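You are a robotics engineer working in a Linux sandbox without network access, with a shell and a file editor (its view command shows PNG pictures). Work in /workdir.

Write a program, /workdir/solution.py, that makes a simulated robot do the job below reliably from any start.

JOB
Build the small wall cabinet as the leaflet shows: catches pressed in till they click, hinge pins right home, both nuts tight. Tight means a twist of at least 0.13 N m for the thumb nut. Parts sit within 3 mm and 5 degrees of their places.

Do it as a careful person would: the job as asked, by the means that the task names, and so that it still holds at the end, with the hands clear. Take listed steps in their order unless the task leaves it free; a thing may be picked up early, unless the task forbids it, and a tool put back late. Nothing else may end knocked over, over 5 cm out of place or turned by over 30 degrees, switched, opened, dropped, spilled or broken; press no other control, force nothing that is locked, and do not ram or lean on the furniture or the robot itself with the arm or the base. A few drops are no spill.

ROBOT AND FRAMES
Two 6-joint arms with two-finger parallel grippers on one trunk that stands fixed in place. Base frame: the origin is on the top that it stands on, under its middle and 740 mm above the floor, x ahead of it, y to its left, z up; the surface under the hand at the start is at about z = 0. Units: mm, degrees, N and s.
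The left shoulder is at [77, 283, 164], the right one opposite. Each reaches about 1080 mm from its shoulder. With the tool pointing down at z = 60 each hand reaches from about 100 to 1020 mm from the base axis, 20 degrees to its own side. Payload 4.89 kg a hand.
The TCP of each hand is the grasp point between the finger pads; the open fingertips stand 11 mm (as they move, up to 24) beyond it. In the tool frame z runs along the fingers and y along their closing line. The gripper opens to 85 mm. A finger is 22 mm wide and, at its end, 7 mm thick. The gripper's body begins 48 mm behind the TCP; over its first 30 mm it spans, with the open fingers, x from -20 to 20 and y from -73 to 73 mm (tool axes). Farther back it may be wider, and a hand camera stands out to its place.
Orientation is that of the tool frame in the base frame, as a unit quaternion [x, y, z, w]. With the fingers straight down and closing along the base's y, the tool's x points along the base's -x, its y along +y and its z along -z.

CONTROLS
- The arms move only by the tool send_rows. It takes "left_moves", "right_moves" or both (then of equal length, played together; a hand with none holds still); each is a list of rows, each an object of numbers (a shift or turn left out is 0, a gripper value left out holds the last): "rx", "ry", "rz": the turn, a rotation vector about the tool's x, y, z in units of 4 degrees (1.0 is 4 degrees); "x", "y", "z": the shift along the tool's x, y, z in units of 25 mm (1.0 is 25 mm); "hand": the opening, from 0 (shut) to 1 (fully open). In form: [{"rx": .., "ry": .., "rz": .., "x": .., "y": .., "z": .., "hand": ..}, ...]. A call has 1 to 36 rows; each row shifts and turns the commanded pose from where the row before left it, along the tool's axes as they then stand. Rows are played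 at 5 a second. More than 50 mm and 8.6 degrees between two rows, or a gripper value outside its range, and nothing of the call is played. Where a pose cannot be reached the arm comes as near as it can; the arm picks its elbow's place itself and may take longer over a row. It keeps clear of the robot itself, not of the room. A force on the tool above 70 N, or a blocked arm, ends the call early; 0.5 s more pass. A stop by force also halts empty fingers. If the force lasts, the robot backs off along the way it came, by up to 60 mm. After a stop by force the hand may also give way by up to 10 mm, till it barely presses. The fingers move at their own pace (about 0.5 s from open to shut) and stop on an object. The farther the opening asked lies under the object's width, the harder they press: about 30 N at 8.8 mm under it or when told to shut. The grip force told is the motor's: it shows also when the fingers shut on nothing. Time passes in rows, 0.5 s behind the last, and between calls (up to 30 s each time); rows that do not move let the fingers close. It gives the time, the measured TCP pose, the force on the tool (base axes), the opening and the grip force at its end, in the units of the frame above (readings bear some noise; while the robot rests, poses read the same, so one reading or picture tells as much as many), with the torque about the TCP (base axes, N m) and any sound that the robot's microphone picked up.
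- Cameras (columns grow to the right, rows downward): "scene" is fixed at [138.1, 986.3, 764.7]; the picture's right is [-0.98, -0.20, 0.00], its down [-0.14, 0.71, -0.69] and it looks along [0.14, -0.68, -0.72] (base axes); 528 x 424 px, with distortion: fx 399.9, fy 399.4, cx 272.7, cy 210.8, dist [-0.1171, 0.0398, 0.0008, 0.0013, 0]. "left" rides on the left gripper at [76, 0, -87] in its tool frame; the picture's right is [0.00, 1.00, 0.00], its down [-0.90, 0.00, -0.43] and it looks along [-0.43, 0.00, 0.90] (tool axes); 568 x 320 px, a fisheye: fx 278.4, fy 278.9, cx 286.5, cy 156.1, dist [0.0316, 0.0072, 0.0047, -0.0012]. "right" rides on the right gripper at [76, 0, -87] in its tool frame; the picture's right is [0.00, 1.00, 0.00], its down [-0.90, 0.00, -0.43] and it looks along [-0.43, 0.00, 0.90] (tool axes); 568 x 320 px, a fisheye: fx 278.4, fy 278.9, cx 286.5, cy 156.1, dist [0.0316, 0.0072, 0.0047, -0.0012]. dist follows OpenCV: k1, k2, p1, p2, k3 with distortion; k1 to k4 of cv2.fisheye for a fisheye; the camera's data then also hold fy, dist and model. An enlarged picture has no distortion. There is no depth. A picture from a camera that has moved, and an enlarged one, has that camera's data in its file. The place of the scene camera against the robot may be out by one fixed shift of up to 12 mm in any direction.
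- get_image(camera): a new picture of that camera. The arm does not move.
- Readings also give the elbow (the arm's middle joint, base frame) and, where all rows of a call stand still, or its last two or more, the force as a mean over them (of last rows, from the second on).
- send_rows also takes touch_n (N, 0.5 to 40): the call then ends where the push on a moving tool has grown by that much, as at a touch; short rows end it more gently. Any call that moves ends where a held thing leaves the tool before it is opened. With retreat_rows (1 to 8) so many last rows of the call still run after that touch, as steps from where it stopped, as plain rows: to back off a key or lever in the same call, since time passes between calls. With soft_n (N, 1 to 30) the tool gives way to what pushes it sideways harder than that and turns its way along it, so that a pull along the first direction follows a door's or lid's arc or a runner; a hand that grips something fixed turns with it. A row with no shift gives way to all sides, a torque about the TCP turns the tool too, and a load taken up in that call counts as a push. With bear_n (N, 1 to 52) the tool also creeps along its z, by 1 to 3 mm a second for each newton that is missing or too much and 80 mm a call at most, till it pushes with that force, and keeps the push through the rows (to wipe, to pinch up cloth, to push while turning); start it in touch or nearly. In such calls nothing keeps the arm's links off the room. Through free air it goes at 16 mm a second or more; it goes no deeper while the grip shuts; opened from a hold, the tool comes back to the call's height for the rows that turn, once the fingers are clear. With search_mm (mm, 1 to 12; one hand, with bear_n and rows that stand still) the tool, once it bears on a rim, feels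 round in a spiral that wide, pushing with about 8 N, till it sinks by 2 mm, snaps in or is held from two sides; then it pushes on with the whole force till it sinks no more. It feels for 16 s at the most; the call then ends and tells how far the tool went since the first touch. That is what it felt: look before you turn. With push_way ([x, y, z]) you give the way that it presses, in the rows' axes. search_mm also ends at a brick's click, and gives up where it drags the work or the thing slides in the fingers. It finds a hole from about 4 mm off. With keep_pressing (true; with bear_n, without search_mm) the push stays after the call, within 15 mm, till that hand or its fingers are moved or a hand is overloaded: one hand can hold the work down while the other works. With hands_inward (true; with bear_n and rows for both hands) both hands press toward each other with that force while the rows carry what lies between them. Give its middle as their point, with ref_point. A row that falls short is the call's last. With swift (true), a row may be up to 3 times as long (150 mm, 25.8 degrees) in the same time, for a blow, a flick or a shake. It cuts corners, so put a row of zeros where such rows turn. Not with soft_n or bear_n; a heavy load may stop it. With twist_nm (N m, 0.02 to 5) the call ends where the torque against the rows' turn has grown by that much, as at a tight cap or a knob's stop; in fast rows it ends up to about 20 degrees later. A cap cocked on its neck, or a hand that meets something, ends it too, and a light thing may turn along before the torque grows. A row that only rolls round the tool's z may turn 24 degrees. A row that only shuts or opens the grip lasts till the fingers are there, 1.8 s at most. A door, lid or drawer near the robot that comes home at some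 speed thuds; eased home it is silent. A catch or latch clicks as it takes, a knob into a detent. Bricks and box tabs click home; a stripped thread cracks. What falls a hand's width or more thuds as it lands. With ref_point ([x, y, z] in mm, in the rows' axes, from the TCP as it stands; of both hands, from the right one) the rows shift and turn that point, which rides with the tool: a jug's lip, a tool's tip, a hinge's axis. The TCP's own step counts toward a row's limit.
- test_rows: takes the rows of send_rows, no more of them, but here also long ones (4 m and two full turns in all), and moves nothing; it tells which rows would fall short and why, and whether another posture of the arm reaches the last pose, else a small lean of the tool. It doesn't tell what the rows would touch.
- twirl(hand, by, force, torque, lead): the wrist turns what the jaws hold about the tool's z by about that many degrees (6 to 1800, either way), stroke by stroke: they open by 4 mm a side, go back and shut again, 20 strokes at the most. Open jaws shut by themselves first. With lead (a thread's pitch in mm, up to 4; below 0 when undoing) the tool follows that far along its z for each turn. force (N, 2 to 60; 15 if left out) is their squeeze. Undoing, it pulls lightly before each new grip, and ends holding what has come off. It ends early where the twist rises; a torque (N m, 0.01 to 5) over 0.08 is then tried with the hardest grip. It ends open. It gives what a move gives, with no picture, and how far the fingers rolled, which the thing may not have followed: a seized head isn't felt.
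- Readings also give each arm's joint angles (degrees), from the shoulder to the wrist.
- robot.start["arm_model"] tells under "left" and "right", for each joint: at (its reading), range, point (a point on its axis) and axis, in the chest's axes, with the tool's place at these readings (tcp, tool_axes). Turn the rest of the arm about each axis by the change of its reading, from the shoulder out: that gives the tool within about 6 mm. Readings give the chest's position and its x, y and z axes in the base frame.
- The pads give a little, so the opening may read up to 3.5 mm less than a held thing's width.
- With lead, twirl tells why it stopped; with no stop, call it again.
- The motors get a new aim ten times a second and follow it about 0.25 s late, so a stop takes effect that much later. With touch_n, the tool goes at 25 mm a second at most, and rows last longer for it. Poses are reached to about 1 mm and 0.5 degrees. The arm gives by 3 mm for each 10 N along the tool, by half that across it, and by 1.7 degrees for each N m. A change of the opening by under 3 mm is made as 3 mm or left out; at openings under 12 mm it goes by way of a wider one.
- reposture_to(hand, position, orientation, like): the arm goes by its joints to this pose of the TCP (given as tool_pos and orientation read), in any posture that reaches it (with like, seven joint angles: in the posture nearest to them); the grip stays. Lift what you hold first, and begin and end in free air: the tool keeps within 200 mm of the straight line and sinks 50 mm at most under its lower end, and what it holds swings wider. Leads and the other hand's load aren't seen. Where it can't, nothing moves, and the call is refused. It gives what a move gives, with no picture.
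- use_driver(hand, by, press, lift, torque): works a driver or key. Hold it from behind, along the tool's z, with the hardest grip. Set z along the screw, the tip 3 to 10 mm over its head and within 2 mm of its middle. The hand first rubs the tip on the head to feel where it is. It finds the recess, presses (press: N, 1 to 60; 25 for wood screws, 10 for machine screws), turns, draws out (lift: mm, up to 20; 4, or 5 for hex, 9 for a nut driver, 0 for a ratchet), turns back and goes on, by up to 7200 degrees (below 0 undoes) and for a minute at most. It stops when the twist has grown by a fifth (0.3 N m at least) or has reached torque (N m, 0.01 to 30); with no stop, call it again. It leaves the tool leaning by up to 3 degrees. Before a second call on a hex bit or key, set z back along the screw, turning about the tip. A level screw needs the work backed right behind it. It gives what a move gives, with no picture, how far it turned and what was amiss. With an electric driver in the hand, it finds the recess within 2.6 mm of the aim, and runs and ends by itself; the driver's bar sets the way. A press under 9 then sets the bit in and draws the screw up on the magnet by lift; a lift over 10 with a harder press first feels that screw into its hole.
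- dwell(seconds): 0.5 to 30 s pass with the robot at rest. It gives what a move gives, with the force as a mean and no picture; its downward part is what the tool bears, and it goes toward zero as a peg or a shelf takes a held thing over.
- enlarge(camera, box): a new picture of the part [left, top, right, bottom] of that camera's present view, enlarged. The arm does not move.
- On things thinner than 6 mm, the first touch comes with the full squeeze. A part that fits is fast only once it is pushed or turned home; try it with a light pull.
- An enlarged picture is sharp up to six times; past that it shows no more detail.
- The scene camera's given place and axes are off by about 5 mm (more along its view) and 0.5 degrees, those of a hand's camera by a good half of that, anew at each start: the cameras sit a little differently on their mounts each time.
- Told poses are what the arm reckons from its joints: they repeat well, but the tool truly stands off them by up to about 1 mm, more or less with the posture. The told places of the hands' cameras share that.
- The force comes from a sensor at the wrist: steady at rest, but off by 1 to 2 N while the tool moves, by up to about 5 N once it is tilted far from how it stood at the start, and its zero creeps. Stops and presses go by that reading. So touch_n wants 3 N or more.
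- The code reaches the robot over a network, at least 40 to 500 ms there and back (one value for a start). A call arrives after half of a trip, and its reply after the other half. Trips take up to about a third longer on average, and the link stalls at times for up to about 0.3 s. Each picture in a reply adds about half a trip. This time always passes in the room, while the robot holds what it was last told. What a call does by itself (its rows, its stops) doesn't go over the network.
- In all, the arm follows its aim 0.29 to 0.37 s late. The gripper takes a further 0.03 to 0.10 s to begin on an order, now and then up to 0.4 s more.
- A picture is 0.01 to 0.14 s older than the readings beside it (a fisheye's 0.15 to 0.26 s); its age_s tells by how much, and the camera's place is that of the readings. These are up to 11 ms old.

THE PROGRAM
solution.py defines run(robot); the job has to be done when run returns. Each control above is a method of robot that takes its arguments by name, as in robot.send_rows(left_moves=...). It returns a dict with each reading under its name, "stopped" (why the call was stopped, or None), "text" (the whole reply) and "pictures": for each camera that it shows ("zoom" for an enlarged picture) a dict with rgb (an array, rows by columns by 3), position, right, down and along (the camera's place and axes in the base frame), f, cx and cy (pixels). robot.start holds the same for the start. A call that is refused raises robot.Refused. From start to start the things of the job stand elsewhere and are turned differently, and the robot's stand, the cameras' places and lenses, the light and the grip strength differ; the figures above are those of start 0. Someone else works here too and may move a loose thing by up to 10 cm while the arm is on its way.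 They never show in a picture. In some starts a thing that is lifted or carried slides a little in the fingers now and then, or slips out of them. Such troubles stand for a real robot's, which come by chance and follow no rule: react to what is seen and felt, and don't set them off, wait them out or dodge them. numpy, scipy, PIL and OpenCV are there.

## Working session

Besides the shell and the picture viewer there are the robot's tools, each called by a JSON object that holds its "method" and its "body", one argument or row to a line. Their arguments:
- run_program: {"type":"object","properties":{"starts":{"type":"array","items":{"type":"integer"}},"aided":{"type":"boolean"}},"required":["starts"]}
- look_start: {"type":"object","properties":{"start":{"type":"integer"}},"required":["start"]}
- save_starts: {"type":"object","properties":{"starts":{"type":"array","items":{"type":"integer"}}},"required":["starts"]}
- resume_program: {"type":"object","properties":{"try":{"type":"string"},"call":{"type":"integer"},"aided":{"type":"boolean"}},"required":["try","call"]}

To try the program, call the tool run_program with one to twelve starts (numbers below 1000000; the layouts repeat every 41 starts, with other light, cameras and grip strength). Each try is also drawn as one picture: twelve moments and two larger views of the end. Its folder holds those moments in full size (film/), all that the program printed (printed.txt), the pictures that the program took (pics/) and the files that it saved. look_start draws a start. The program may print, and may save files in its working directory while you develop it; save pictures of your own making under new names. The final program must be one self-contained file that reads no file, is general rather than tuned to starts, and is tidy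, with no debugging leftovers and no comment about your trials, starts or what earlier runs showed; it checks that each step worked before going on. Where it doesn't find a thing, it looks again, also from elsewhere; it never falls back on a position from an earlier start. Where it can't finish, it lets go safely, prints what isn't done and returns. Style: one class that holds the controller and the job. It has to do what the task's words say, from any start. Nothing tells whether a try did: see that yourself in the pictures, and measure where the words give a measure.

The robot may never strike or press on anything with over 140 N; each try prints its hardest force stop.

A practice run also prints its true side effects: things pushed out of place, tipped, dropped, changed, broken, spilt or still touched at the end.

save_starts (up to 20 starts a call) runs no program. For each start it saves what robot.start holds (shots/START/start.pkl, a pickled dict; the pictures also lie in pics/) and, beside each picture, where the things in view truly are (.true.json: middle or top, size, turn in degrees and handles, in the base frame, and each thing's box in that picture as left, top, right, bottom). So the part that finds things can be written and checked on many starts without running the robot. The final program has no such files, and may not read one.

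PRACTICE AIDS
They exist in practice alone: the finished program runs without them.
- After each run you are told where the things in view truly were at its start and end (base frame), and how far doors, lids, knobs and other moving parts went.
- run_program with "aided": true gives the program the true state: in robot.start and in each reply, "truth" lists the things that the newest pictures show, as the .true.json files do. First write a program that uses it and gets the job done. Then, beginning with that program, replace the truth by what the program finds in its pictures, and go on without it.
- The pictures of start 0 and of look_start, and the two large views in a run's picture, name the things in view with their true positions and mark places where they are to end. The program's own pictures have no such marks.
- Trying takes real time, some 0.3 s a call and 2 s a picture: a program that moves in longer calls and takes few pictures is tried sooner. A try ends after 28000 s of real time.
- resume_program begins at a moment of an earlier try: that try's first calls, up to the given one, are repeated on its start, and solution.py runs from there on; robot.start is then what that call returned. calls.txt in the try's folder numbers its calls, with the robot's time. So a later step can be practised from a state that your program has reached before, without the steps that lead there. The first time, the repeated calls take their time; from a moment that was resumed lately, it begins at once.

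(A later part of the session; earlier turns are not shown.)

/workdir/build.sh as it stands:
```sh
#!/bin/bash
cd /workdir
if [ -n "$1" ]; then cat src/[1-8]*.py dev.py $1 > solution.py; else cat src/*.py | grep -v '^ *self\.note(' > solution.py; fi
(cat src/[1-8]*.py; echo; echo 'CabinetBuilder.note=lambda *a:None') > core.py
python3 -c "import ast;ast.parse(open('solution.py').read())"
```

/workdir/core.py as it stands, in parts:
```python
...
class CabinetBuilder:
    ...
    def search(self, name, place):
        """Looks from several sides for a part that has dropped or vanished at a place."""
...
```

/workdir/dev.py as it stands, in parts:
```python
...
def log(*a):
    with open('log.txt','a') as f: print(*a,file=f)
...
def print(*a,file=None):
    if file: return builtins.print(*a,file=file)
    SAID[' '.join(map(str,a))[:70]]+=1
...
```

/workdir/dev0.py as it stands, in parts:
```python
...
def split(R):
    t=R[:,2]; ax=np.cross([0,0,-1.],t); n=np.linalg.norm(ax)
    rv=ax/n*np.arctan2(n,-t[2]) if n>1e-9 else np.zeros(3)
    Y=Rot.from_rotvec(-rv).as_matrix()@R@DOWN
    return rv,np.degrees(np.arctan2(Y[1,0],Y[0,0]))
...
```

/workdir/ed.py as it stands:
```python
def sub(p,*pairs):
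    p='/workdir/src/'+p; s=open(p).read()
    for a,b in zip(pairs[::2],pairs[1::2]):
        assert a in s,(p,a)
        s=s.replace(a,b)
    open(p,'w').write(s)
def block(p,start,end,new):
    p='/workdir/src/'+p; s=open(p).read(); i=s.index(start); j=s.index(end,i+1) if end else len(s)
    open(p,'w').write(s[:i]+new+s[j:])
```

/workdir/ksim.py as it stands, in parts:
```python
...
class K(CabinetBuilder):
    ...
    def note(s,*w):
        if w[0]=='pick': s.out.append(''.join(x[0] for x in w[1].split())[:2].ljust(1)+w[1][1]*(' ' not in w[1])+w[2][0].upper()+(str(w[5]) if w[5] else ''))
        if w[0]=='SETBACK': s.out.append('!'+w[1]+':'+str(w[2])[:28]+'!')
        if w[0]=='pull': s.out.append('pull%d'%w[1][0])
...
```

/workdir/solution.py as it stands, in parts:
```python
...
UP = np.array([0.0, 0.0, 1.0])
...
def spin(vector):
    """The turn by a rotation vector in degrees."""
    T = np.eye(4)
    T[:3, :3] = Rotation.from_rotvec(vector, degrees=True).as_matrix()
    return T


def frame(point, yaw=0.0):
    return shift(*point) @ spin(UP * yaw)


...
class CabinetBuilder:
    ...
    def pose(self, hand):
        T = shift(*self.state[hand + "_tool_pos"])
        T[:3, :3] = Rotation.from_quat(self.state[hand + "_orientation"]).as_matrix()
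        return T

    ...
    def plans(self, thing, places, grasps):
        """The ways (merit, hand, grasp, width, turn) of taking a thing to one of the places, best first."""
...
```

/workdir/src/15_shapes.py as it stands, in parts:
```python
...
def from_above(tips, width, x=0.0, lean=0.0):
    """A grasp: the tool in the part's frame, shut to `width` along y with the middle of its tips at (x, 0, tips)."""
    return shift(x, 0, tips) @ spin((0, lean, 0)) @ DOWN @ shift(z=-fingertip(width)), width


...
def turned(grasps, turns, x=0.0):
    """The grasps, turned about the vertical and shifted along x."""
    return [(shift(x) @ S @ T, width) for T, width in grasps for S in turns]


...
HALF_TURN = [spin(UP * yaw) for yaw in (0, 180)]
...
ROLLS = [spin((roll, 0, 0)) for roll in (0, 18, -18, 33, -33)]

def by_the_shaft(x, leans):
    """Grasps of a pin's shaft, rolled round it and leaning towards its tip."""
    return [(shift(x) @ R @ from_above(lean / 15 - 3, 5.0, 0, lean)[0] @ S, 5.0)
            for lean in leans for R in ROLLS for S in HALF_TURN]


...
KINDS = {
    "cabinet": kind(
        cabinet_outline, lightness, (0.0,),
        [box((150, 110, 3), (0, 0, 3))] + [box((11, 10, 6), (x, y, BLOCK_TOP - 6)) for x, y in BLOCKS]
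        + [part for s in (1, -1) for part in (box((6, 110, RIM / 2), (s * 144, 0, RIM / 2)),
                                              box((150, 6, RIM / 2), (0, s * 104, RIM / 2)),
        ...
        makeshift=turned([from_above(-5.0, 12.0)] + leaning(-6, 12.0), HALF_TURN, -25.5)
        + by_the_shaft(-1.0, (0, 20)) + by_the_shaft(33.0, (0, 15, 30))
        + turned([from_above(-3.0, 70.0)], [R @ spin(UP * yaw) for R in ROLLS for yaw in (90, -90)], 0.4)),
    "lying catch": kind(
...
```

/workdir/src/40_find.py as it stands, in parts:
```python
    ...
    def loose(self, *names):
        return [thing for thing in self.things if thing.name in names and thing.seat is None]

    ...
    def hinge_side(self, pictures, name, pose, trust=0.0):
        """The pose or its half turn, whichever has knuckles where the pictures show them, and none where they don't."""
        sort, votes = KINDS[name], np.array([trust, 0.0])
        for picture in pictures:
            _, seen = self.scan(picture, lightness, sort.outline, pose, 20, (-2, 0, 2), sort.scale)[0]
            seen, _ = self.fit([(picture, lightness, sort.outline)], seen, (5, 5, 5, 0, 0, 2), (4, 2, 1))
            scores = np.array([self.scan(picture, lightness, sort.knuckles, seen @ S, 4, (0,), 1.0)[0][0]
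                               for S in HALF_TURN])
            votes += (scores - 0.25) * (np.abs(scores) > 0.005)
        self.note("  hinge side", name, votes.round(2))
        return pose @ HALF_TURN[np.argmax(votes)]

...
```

```bash
cd /workdir; for s in 34 39 31 36 436; do echo == $s; grep -E "hinge side|held door|relief|short|askew|lies|SETBACK" runs/040_start$s/log.txt | cut -c1-150; done; echo; sed -n '/== door/,$p' runs/040_start32/log.txt | cut -c1-220
```

```text
== 34
#29   hinge side cabinet [-0.55  2.03]
#29   hinge side door [-0.36  0.32]
#60   hinge side door [ 0.21 -0.26]
#68   held door 0.95 [-0.09  0.14 -0.17] [0.76 0.21 0.28]
#75   held door 0.99 [-0.36  0.62 -4.13] [0.32 0.01 6.32]
#77   held door 0.96 [-0.05  0.27 -0.21] [ 0.03 -0.09  1.11]
#79   held door 0.96 [-0.07  0.24 -0.06] [-0.15 -0.07  0.42]
#87   relief -0.26 [-0.8  0.  -3.4] [ 0.1  -0.43  0.04]
#89   held door 0.97 [-0.11  0.22 -0.16] [-0.58  1.7   3.49]
#91   held door 0.96 [-0.07  0.18 -0.09] [-0.04  0.06  0.03]
#96   relief 0.02 [-0.5 -0.4 -4.9] [ 0.13 -0.43  0.04]
#97   short 0.05 [-0.4 -0.1 -3.2] [ 0.2  -0.33  0.07]
#98   held door 0.95 [-0.09  0.16 -0.01] [-0.07  0.1  -0.03]
#98   askew [-0.04  0.13  0.08]
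#103   lies 0.94 [-0.  0. -0.] [ 0.1 -0.  -0. ]
== 39
#29   hinge side cabinet [-0.61  2.11]
#29   hinge side door [-0.63  0.31]
#60   hinge side door [ 0.2  -0.28]
#68   held door 0.94 [-0.18  0.16 -0.47] [0.58 0.25 0.54]
#75   held door 0.95 [-0.09  0.03  0.04] [ 0.33 -0.6   4.21]
#77   held door 0.95 [-0.11  0.1  -0.08] [ 0.02 -0.06  0.16]
#84   relief -0.22 [-1.  -1.2 -2.1] [ 0.38 -0.44  0.  ]
#86   held door 0.95 [-0.08  0.13 -0.07] [-0.52  1.07  4.29]
#88   held door 0.96 [-0.01  0.1   0.12] [0.04 0.02 0.11]
#93   relief -0.04 [-0.8 -0.7 -3.5] [ 0.36 -0.53  0.01]
#94   short -0.09 [-0.9 -1.3 -2. ] [ 0.31 -0.44 -0.01]
#95   held door 0.97 [-0.06  0.08  0.1 ] [-0.03  0.05  0.2 ]
#95   askew [ 0.21  0.26 -0.24]
#100   lies 0.94 [-0. -0.  0.] [0. 0. 0.]
== 31
#29   hinge side cabinet [-0.66  2.39]
#29   hinge side door [ 0.74 -0.42]
#58   hinge side door [ 0.28 -0.21]
#66   held door 0.86 [ 0.38  0.29 -1.07] [ 0.22 -0.24 -0.18]
#73   held door 0.85 [0.36 0.01 0.42] [ 0.7   0.95 -6.82]
#75   held door 0.94 [0.26 0.03 0.03] [ 0.05  0.02 -0.52]
#84   relief -0.0 [-0.1 -0.2 -4.1] [-0.08 -0.42  0.  ]
#85   short -0.68 [-0.7 -0.5 -2.9] [-0.05 -0.44  0.  ]
#86   held door 0.94 [0.3  0.02 0.05] [-0.12 -0.1  -0.18]
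#86   askew [ 0.11 -0.08 -0.06]
#91   lies 0.96 [-0. -0. -0.] [ 0.1  0.  -0. ]
== 36
#29   hinge side cabinet [ 0.65 -1.02]
#29   hinge side door [-0.66  0.81]
#60   hinge side door [ 0.19 -0.22]
#68   held door 0.9 [-0.11  0.26 -0.45] [0.89 0.26 0.23]
#75   held door 0.92 [-0.21  0.13  0.02] [ 0.28 -0.27  1.97]
#77   held door 0.92 [-0.21  0.14  0.02] [ 0.   -0.02  0.13]
#83   relief -0.04 [-0.1  0.5 -3.7] [-0.33  0.4   0.01]
#84   short -0.17 [ 0.5  0.4 -2.1] [-0.2   0.39 -0.03]
#85   held door 0.93 [-0.18  0.09  0.04] [-0.02 -0.02  0.32]
#85   askew [ 0.17  0.02 -0.44]
#90   lies 0.94 [-0.  0. -0.] [-0.1  0.  -0. ]
== 436
#29   hinge side cabinet [-0.85  2.36]
#29   hinge side door [-0.82  0.97]
#58   hinge side door [ 0.29 -0.19]
#66   held door 0.86 [ 0.06  0.27 -0.45] [ 0.79 -0.24 -0.48]
#72   held door 0.96 [0.24 0.13 0.09] [ 0.04 -0.13  1.12]
#74   held door 0.96 [0.22 0.09 0.07] [ 0.04  0.   -0.03]
#80   relief -0.12 [ 0.2  0.5 -2.7] [-0.23 -0.29  0.02]
#81   short 1.25 [ 0.7 -0.7 -0.7] [ 0.03 -0.09  0.02]
#82   held door 0.99 [ 0.19 -0.03  0.12] [-1.32 -0.94  2.88]
#82   askew [ 2.78  0.29 -2.7 ]
#84   held door 0.98 [ 0.22  0.14 -0.29] [ 0.55 -0.34 -0.23]
#86   held door 0.98 [0.23 0.14 0.01] [ 0.03  0.03 -0.2 ]
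#91   relief 0.04 [-0.4 -1.1 -3.3] [-0.25 -0.35  0.02]
#92   short -0.51 [-0.6  0.3 -1.7] [-0.22 -0.37  0.03]
#93   held door 0.99 [0.17 0.11 0.01] [-0.18 -0.07  0.16]
#93   askew [ 0.1  -0.03 -0.1 ]
#98   lies 0.94 [-0. -0. -0.] [ 0.1  0.  -0. ]

== door at call 53, 119 s
#57 pick pin right 746 lean 18 at [33.  7. 20.]
#58 pin examine [(np.float64(1.2), np.float64(0.65), array([151.7, 350.2,  24. ]), np.float64(-90.6), np.float64(0.0))]
  #59 148s send_ r touch_n=8 [167.3, 317.7, 71.4] F [-0.2, -0.2, 0.7] T [0.02, -0.08, 0.0] w 16.5 | 
  #62 154s send_ r touch_n=6 [157.8, 316.9, 44.0] F [0.1, 0.1, 1.2] T [-0.05, -0.06, -0.02] w 16.5 | 
#63   grip 0.0 [ 0.  -1.4  9.3] [-0.1   0.76 -3.95]
#66 pin examine [(np.float64(3.4), np.float64(0.6), array([148.4, 350.8,  24. ]), np.float64(-90.1), np.float64(0.0))]
#66 SETBACK door the grip missed the pin
  #70 test left hand would fall short: row 28 (row 28: the arm would meet the robot's body; short by 70.0 mm and 0.0 degrees; no clear posture reaches the last pose from here; it does with the tool turned by [9.
  #71 test left hand would fall short: row 29 (row 29: the arm would meet the robot's body; short by 70.0 mm and 0.0 degrees; no clear posture reaches the last pose from here; it does with the tool turned by [9.
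  #72 test left hand would fall short: row 29 (row 29: the arm would meet the robot's body; short by 70.0 mm and 0.0 degrees; no clear posture reaches the last pose from here; it does with the tool turned by [9.
  #73 test left hand would fall short: row 29 (row 29: the arm would meet the robot's body; short by 69.0 mm and 0.0 degrees; no clear posture reaches the last pose from here; it does with the tool turned by [9.
  #76 test right hand would fall short: row 29 (row 29: the arm would meet the robot's body; short by 8.0 mm and 0.0 degrees; no clear posture reaches the last pose from here)
  #77 test right hand would fall short: row 29 (row 29: the arm would meet the robot's body; short by 6.0 mm and 0.0 degrees; no clear posture reaches the last pose from here)
  #78 test right hand would fall short: row 29 (row 29: the arm would meet the robot's body; short by 8.0 mm and 0.0 degrees; no clear posture reaches the last pose from here)
  #79 test right hand would fall short: row 29 (row 29: the arm would meet the robot's body; short by 8.0 mm and 0.0 degrees; no clear posture reaches the last pose from here)
  #80 test left hand would fall short: row 29 (row 29: the arm would meet the robot's body; short by 74.0 mm and 0.0 degrees; no clear posture reaches the last pose from here; it does with the tool turned by [9.
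  #81 test left hand would fall short: row 29 (row 29: the arm would meet the robot's body; short by 74.0 mm and 0.0 degrees; no clear posture reaches the last pose from here; it does with the tool turned by [9.
  #82 test left hand would fall short: row 29 (row 29: the arm would meet the robot's body; short by 74.0 mm and 0.0 degrees; no clear posture reaches the last pose from here; it does with the tool turned by [9.
  #83 test left hand would fall short: row 29 (row 29: the arm would meet the robot's body; short by 72.0 mm and 0.0 degrees; no clear posture reaches the last pose from here; it does with the tool turned by [9.
  #84 test right hand would fall short: row 29 (row 29: the arm would meet the robot's body; short by 26.0 mm and 0.0 degrees; no clear posture reaches the last pose from here)
  #85 test right hand would fall short: row 29 (row 29: the arm would meet the robot's body; short by 25.0 mm and 0.0 degrees; no clear posture reaches the last pose from here)
  #86 test right hand would fall short: row 29 (row 29: the arm would meet the robot's body; short by 26.0 mm and 0.0 degrees; no clear posture reaches the last pose from here)
  #87 test right hand would fall short: row 29 (row 29: the arm would meet the robot's body; short by 26.0 mm and 0.0 degrees; no clear posture reaches the last pose from here)
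  #88 test right hand would fall short: row 29 (row 29: the arm would meet the robot's body; short by 6.0 mm and 0.0 degrees; no clear posture reaches the last pose from here)
  #89 test right hand would fall short: row 29 (row 29: the arm would meet the robot's body; short by 6.0 mm and 0.0 degrees; no clear posture reaches the last pose from here)
  #90 test right hand would fall short: row 29 (row 29: the arm would meet the robot's body; short by 6.0 mm and 0.0 degrees; no clear posture reaches the last pose from here)
  #91 test right hand would fall short: row 29 (row 29: the arm would meet the robot's body; short by 6.0 mm and 0.0 degrees; no clear posture reaches the last pose from here)
  #92 test left hand would fall short: row 29 (row 29: the arm would meet the robot's body; short by 33.0 mm and 0.0 degrees; no clear posture reaches the last pose from here; it does with the tool turned by [1.
  #93 test left hand would fall short: row 29 (row 29: the arm would meet the robot's body; short by 34.0 mm and 0.0 degrees; no clear posture reaches the last pose from here; it does with the tool turned by [1.
  #94 test left hand would fall short: row 29 (row 29: the arm would meet the robot's body; short by 34.0 mm and 0.0 degrees; no clear posture reaches the last pose from here; it does with the tool turned by [1.
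  #95 test left hand would fall short: row 29 (row 29: the arm would meet the robot's body; short by 34.0 mm and 0.0 degrees; no clear posture reaches the last pose from here; it does with the tool turned by [1.
  #96 test left hand would fall short: row 29 (row 29: the arm would meet the robot's body; short by 31.0 mm and 0.0 degrees; no clear posture reaches the last pose from here; it does with the tool turned by [1.
  #97 test left hand would fall short: row 29 (row 29: the arm would meet the robot's body; short by 35.0 mm and 0.0 degrees; no clear posture reaches the last pose from here; it does with the tool turned by [1.
  #98 test left hand would fall short: row 29 (row 29: the arm would meet the robot's body; short by 35.0 mm and 0.0 degrees; no clear posture reaches the last pose from here; it does with the tool turned by [1.
  #99 test left hand would fall short: row 29 (row 29: the arm would meet the robot's body; short by 35.0 mm and 0.0 degrees; no clear posture reaches the last pose from here; it does with the tool turned by [1.
  #100 test right hand would fall short: row 29 (row 29: the arm would meet the robot's body; short by 29.0 mm and 0.0 degrees; no clear posture reaches the last pose from here)
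  #101 test right hand would fall short: row 29 (row 29: the arm would meet the robot's body; short by 28.0 mm and 0.0 degrees; no clear posture reaches the last pose from here)
  #102 test right hand would fall short: row 29 (row 29: the arm would meet the robot's body; short by 28.0 mm and 0.0 degrees; no clear posture reaches the last pose from here)
  #103 test right hand would fall short: row 29 (row 29: the arm would meet the robot's body; short by 29.0 mm and 0.0 degrees; no clear posture reaches the last pose from here)
#106 pick pin right 697 lean 18 at [33.  7. 20.]
#107 pin examine [(np.float64(1.1), np.float64(0.57), array([148.5, 349.7,  24. ]), np.float64(-90.3), np.float64(0.0))]
  #108 222s send_ r touch_n=8 [163.7, 316.1, 70.7] F [-0.4, -0.4, 1.2] T [0.05, -0.12, -0.04] w 15.9 | 
  #112 230s send_ r touch_n=6 [154.9, 317.1, 44.0] F [-1.2, 0.0, 0.6] T [0.0, -0.23, -0.02] w 15.9 | 
#113   grip 0.0 [-1.  -1.4  9.2] [ 0.72 -0.7  -4.03]
#116 pin examine [(np.float64(2.8), np.float64(0.52), array([145.7, 350.1,  24. ]), np.float64(-90.1), np.float64(0.0))]
#116 SETBACK door the grip missed the pin
  #117 test right hand would fall short: row 27 (row 27: the arm would meet the robot's body; short by 10.0 mm and 0.0 degrees; no clear posture reaches the last pose from here; it does with the tool turned by [0
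  #118 test right hand would fall short: row 25 (row 25: the arm would meet the robot's body; short by 9.0 mm and 0.0 degrees; no clear posture reaches the last pose from here; it does with the tool turned by [0.
  #119 test right hand would fall short: row 26 (row 26: the arm would meet the robot's body; short by 9.0 mm and 0.0 degrees; no clear posture reaches the last pose from here; it does with the tool turned by [0.
  #120 test right hand would fall short: row 28 (row 28: the arm would meet the robot's body; short by 10.0 mm and 0.0 degrees; no clear posture reaches the last pose from here; it does with the tool turned by [0
#122 pick pin right 638 lean 15 at [39.  0. 21.]
#123 pin examine [(np.float64(1.3), np.float64(0.79), array([145.4, 351.3,  24. ]), np.float64(-89.6), np.float64(0.0))]
  #124 265s send_ r touch_n=8 [146.4, 305.3, 72.8] F [-1.6, -2.4, 1.2] T [0.28, -0.24, -0.09] w 15.9 | 
  #128 272s send_ r touch_n=6 [145.3, 311.8, 44.9] F [-1.5, -2.9, 0.1] T [0.38, -0.23, -0.08] w 15.9 | 
#129   grip 4.9 [-1.4 -2.6  0.3] [0.36 0.37 0.28]
  #134 286s send_ r touch_n=8 [184.9, -40.8, 57.7] F [-0.2, 1.3, 1.5] T [-0.09, 0.03, -0.04] w 4.9 | 
  #137 293s send_ r touch_n=3.5 [185.8, -41.0, 26.1] F [-0.5, 0.7, 2.1] T [-0.04, -0.02, 0.01] w 4.9 | stopped in row 15 (right hand): touch; 
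#137   down 0.33
#144 pick pin left 868 lean 0 at [-29.  -0.  20.]
#145 pin examine [(np.float64(1.1), np.float64(0.66), array([204.5, -74.9,   4.8]), np.float64(119.8), np.float64(-4.4))]
  #146 321s send_ l touch_n=8 [217.5, -97.3, 55.3] F [0.5, -0.4, 0.3] T [0.01, 0.07, 0.01] w 23.2 | 
  #149 327s send_ l touch_n=6 [217.8, -98.2, 27.1] F [0.5, -0.3, 0.0] T [0.03, 0.09, 0.02] w 23.2 | 
#150   grip 11.6 [0.2 0.1 0.4] [0.54 0.02 0.12]
== last at call 153, 333 s
== end 333 s, cpu 154
```

```bash
cd /workdir; python3 - <<'E'
import glob,re
for f in sorted(glob.glob('runs/0[2-4][0-9]_start*/log.txt')):
    t=open(f).read()
    if ' relief ' not in t: continue
    out=[];last=None
    for l in t.split('\n'):
        m=re.search(r'held door ([\d.]+) \[(.*?)\] \[(.*?)\]',l)
        if m: last=float(m.group(3).split()[2]); sh=m.group(1)
        m=re.search(r' relief (\S+)',l)
        if m: out.append('| pre %.1f rel %s'%(last,m.group(1)))
        m=re.search(r' askew \[(.*?)\]',l)
        if m: out.append('ask %.1f'%max(abs(float(x)) for x in m.group(1).split()))
    if int(f[5:8])>=31: print(f[5:-8],*out)
E
```

```text
031_start169 | pre -0.3 rel -0.2 | pre -0.3 rel -0.33 | pre 0.0 rel 0.0
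031_start173 | pre -0.6 rel -0.52 | pre 0.2 rel -0.12
031_start178 | pre -0.0 rel 0.03
031_start186 | pre -0.3 rel 0.02
031_start193 | pre 0.0 rel -0.07
032_start216 | pre 0.2 rel -0.07
033_start248 | pre 0.5 rel -0.03
033_start251 | pre -0.1 rel 0.07
033_start257 | pre 0.3 rel -0.3 | pre 0.1 rel -0.16
033_start260 | pre 0.3 rel -0.16
033_start261 | pre -0.1 rel 0.02
033_start275 | pre 0.3 rel 0.0
034_start288 | pre 0.5 rel 0.05 ask 0.5
034_start291 | pre 0.2 rel -0.15 | pre 0.1 rel 0.03 ask 0.2
034_start293 | pre -0.4 rel 0.1 ask 0.1
034_start295 | pre -0.1 rel 0.05 ask 0.2
034_start296 | pre -0.1 rel 0.1 ask 0.2
034_start297 | pre -0.4 rel -0.43 | pre 0.7 rel -0.36 | pre -0.0 rel -0.05 ask 0.2
034_start300 | pre 0.2 rel 0.07 ask 0.4
034_start303 | pre -0.1 rel -0.24 | pre 0.0 rel 0.03 ask 0.2
034_start305 | pre -0.4 rel -0.0 ask 0.0
034_start308 | pre -0.6 rel -0.07 ask 3.5 | pre -0.2 rel 0.04 ask 0.2
034_start309 | pre -0.1 rel 0.11 ask 0.3
035_start328 | pre 0.4 rel 0.06 ask 0.4
035_start330 | pre 0.3 rel 0.01 ask 0.6
035_start331 | pre 0.1 rel -0.37 | pre -0.3 rel -0.02 ask 0.4
035_start333 | pre -0.7 rel -0.02 ask 0.4
035_start339 | pre 0.2 rel 0.01 ask 0.7
035_start342 | pre 0.6 rel 0.04 ask 0.5
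035_start343 | pre -0.8 rel -0.03 ask 0.1
035_start344 | pre -0.5 rel 0.02 ask 0.1
035_start345 | pre 0.2 rel -0.14 ask 4.2 | pre 0.1 rel -0.06 ask 0.2
035_start354 | pre -0.1 rel 0.02 ask 0.2
035_start356 | pre 0.3 rel -0.53 | pre 0.6 rel -0.43 | pre 0.1 rel -0.07 ask 0.5
037_start371 | pre 0.4 rel 0.04 ask 0.5
037_start376 | pre -0.2 rel 0.02 ask 0.1
037_start381 | pre -0.4 rel -0.01 ask 0.2
037_start386 | pre 0.1 rel 0.07 ask 0.6
037_start389 | pre 0.6 rel -0.03 ask 0.6 | pre 0.0 rel 0.0 ask 0.4
037_start392 | pre 0.2 rel 0.0 ask 0.6
037_start393 | pre -0.2 rel -0.12 ask 3.6 | pre -0.1 rel 0.04 ask 0.2
037_start394 | pre 1.0 rel -0.22 | pre 0.6 rel -0.1 ask 0.2
037_start396 | pre 0.2 rel 0.02 ask 0.4
037_start397 | pre 0.3 rel -0.13 ask 4.8 | pre 0.1 rel 0.05 ask 0.3
040_start31 | pre -0.5 rel -0.0 ask 0.1
040_start34 | pre 0.4 rel -0.26 | pre 0.0 rel 0.02 ask 0.1
040_start36 | pre 0.1 rel -0.04 ask 0.4
040_start39 | pre 0.2 rel -0.22 | pre 0.1 rel -0.04 ask 0.3
040_start436 | pre -0.0 rel -0.12 ask 2.8 | pre -0.2 rel 0.04 ask 0.1
```

```bash
cd /workdir; cat > e.py <<'E'
from ed import *
sub('15_shapes.py','''        + by_the_shaft(-1.0, (0, 20)) + by_the_shaft(33.0, (0, 15, 30))
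        + turned([from_above(-3.0, 70.0)], [R @ spin(UP * yaw) for R in ROLLS for yaw in (90, -90)], 0.4)),''',
'''        + by_the_shaft(33.0, (15, 30), ROLLS[:1]) + by_the_shaft(-1.0, (0, 20), ROLLS)
        + turned([from_above(-3.0, 70.0)], [R @ spin(UP * yaw) for R in ROLLS for yaw in (90, -90)], 0.4)
        + by_the_shaft(34.0, (20,), ROLLS[1:3])),''')
sub('15_shapes.py','def by_the_shaft(x, leans):','def by_the_shaft(x, leans, rolls):')
sub('15_shapes.py','for lean in leans for R in ROLLS for S in HALF_TURN]','for lean in leans for R in rolls for S in HALF_TURN]')
sub('40_find.py','''whichever has knuckles where the pictures show them, and none where they don't."""''','''whichever has its knuckles where the pictures show them."""''')
E
PYTHONPATH=. python3 e.py; ./build.sh; awk 'length>120' solution.py; grep -c "note(" solution.py; diff solution.py solution_038.py; python3 - <<'E'
from ksim import *
s=K(32); pin=[t for t in s.loose('pin') if t.pose[1,3]>300][0]; sort=KINDS['pin']
for p in s.plans(pin,[frame((185,-40,4.8),y) for y in (0,90,180)],sort.grasps+list(sort.makeshift))[:8]: print(round(p[0]),p[1],p[2][:3,3].round(),p[2][:3,2].round(2))
E
ls -l --time-style=full-iso runs/038_start3[0-3]/solution.py runs/038_start3[0-3]/film.png runs/037_start39[2-3]/film.png
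```

```text
0
438c438
<          slants=(0,), knuckles=None):
---
>          slants=(0,)):
448d447
<     knuckles: the edges that tell its hinge side.
458,463d456
< def by_the_shaft(x, leans, rolls):
<     """Grasps of a pin's shaft, rolled round it and leaning towards its tip."""
<     return [(shift(x) @ R @ from_above(lean / 15 - 3, 5.0, 0, lean)[0] @ S, 5.0)
<             for lean in leans for R in rolls for S in HALF_TURN]
< 
< 
478c471
<         step=2.0, scale=3.0, least=0.58, knuckles=knuckle_outline([(98, 112), (136, 150)], HINGE_Z)),
---
>         step=2.0, scale=3.0, least=0.58),
484c477
<         scale=3.5, least=0.55, fine=face_outline, knuckles=knuckle_outline([(113, 135)], 0.5),
---
>         scale=3.5, least=0.55, fine=face_outline,
520,522c513,514
<         + by_the_shaft(33.0, (15, 30), ROLLS[:1]) + by_the_shaft(-1.0, (0, 20), ROLLS)
<         + turned([from_above(-3.0, 70.0)], [R @ spin(UP * yaw) for R in ROLLS for yaw in (90, -90)], 0.4)
<         + by_the_shaft(34.0, (20,), ROLLS[1:3])),
---
>         + turned([from_above(-3.0, 5.0)], [R @ S for R in ROLLS for S in HALF_TURN], -1.0)
>         + turned([from_above(-3.0, 70.0)], [R @ spin(UP * yaw) for R in ROLLS for yaw in (90, -90)], 0.4)),
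1194,1197c1186,1187
<                 picture, pose = pictures[sources[k]], poses[k]
<                 if sort.knuckles:
<                     pose, _ = self.fit([(picture, lightness, sort.outline)], pose, (5, 5, 5, 0, 0, 2), (4, 2, 1))
<                     pose = self.hinge_side(pictures, name, pose)
---
>                 picture = pictures[sources[k]]
>                 pose = self.hinge_side(picture, name, poses[k]) if name in ("cabinet", "door") else poses[k]
1200,1209c1190,1195
<     def hinge_side(self, pictures, name, pose, trust=0.0):
<         """The pose or its half turn, whichever has its knuckles where the pictures show them."""
<         sort, votes = KINDS[name], np.array([trust, 0.0])
<         for picture in pictures:
<             _, seen = self.scan(picture, lightness, sort.outline, pose, 20, (-2, 0, 2), sort.scale)[0]
<             seen, _ = self.fit([(picture, lightness, sort.outline)], seen, (5, 5, 5, 0, 0, 2), (4, 2, 1))
<             scores = np.array([self.scan(picture, lightness, sort.knuckles, seen @ S, 4, (0,), 1.0)[0][0]
<                                for S in HALF_TURN])
<             votes += (scores - 0.25) * (np.abs(scores) > 0.005)
<         return pose @ HALF_TURN[np.argmax(votes)]
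---
>     def hinge_side(self, picture, name, pose):
>         """The pose or its half turn, whichever has the knuckles where the picture shows them."""
>         outline = knuckle_outline(*(([(98, 112), (136, 150)], HINGE_Z) if name == "cabinet" else ([(113, 135)], 0.5)))
>         pose, _ = self.fit([(picture, lightness, KINDS[name].outline)], pose, (5, 5, 5, 0, 0, 2), (4, 2, 1))
>         return max((pose @ S for S in HALF_TURN),
>                    key=lambda T: self.scan(picture, lightness, outline, T, 4, (0,), 1.0)[0][0])
1335,1336d1320
<         if sort.knuckles:
<             found = [(self.hinge_side([picture], thing.name, T, 0.15), share) for T, share in found]
1521c1505
<                 self.add(name, self.hinge_side(views, name, pose) if name == "door" else pose).views = views
---
>                 self.add(name, self.hinge_side(views[0], name, pose) if name == "door" else pose).views = views
744 right [39.  0. 21.] [-0.26  0.   -0.97]
731 right [39.  0. 21.] [-0.26  0.   -0.97]
697 right [ 7.  0. 21.] [-0.34  0.   -0.94]
681 right [ 7.  0. 21.] [-0.34  0.   -0.94]
-rw-r--r-- 1 agent agent 1360684 1970-01-01 00:00:00.000000000 +0000 runs/037_start392/film.png
-rw-r--r-- 1 agent agent 1354757 1970-01-01 00:00:00.000000000 +0000 runs/037_start393/film.png
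-rw-r--r-- 1 agent agent 1512962 1970-01-01 00:00:00.000000000 +0000 runs/038_start30/film.png
-rw-r--r-- 1 agent agent  120498 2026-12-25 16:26:03.931783564 +0000 runs/038_start30/solution.py
-rw-r--r-- 1 agent agent 1370142 1970-01-01 00:00:00.000000000 +0000 runs/038_start31/film.png
-rw-r--r-- 1 agent agent  120498 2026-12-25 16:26:03.991191105 +0000 runs/038_start31/solution.py
-rw-r--r-- 1 agent agent 1446455 1970-01-01 00:00:00.000000000 +0000 runs/038_start32/film.png
-rw-r--r-- 1 agent agent  120498 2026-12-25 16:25:03.734436199 +0000 runs/038_start32/solution.py
-rw-r--r-- 1 agent agent 1512027 1970-01-01 00:00:00.000000000 +0000 runs/038_start33/film.png
-rw-r--r-- 1 agent agent  120498 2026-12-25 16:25:03.271606591 +0000 runs/038_start33/solution.py
```

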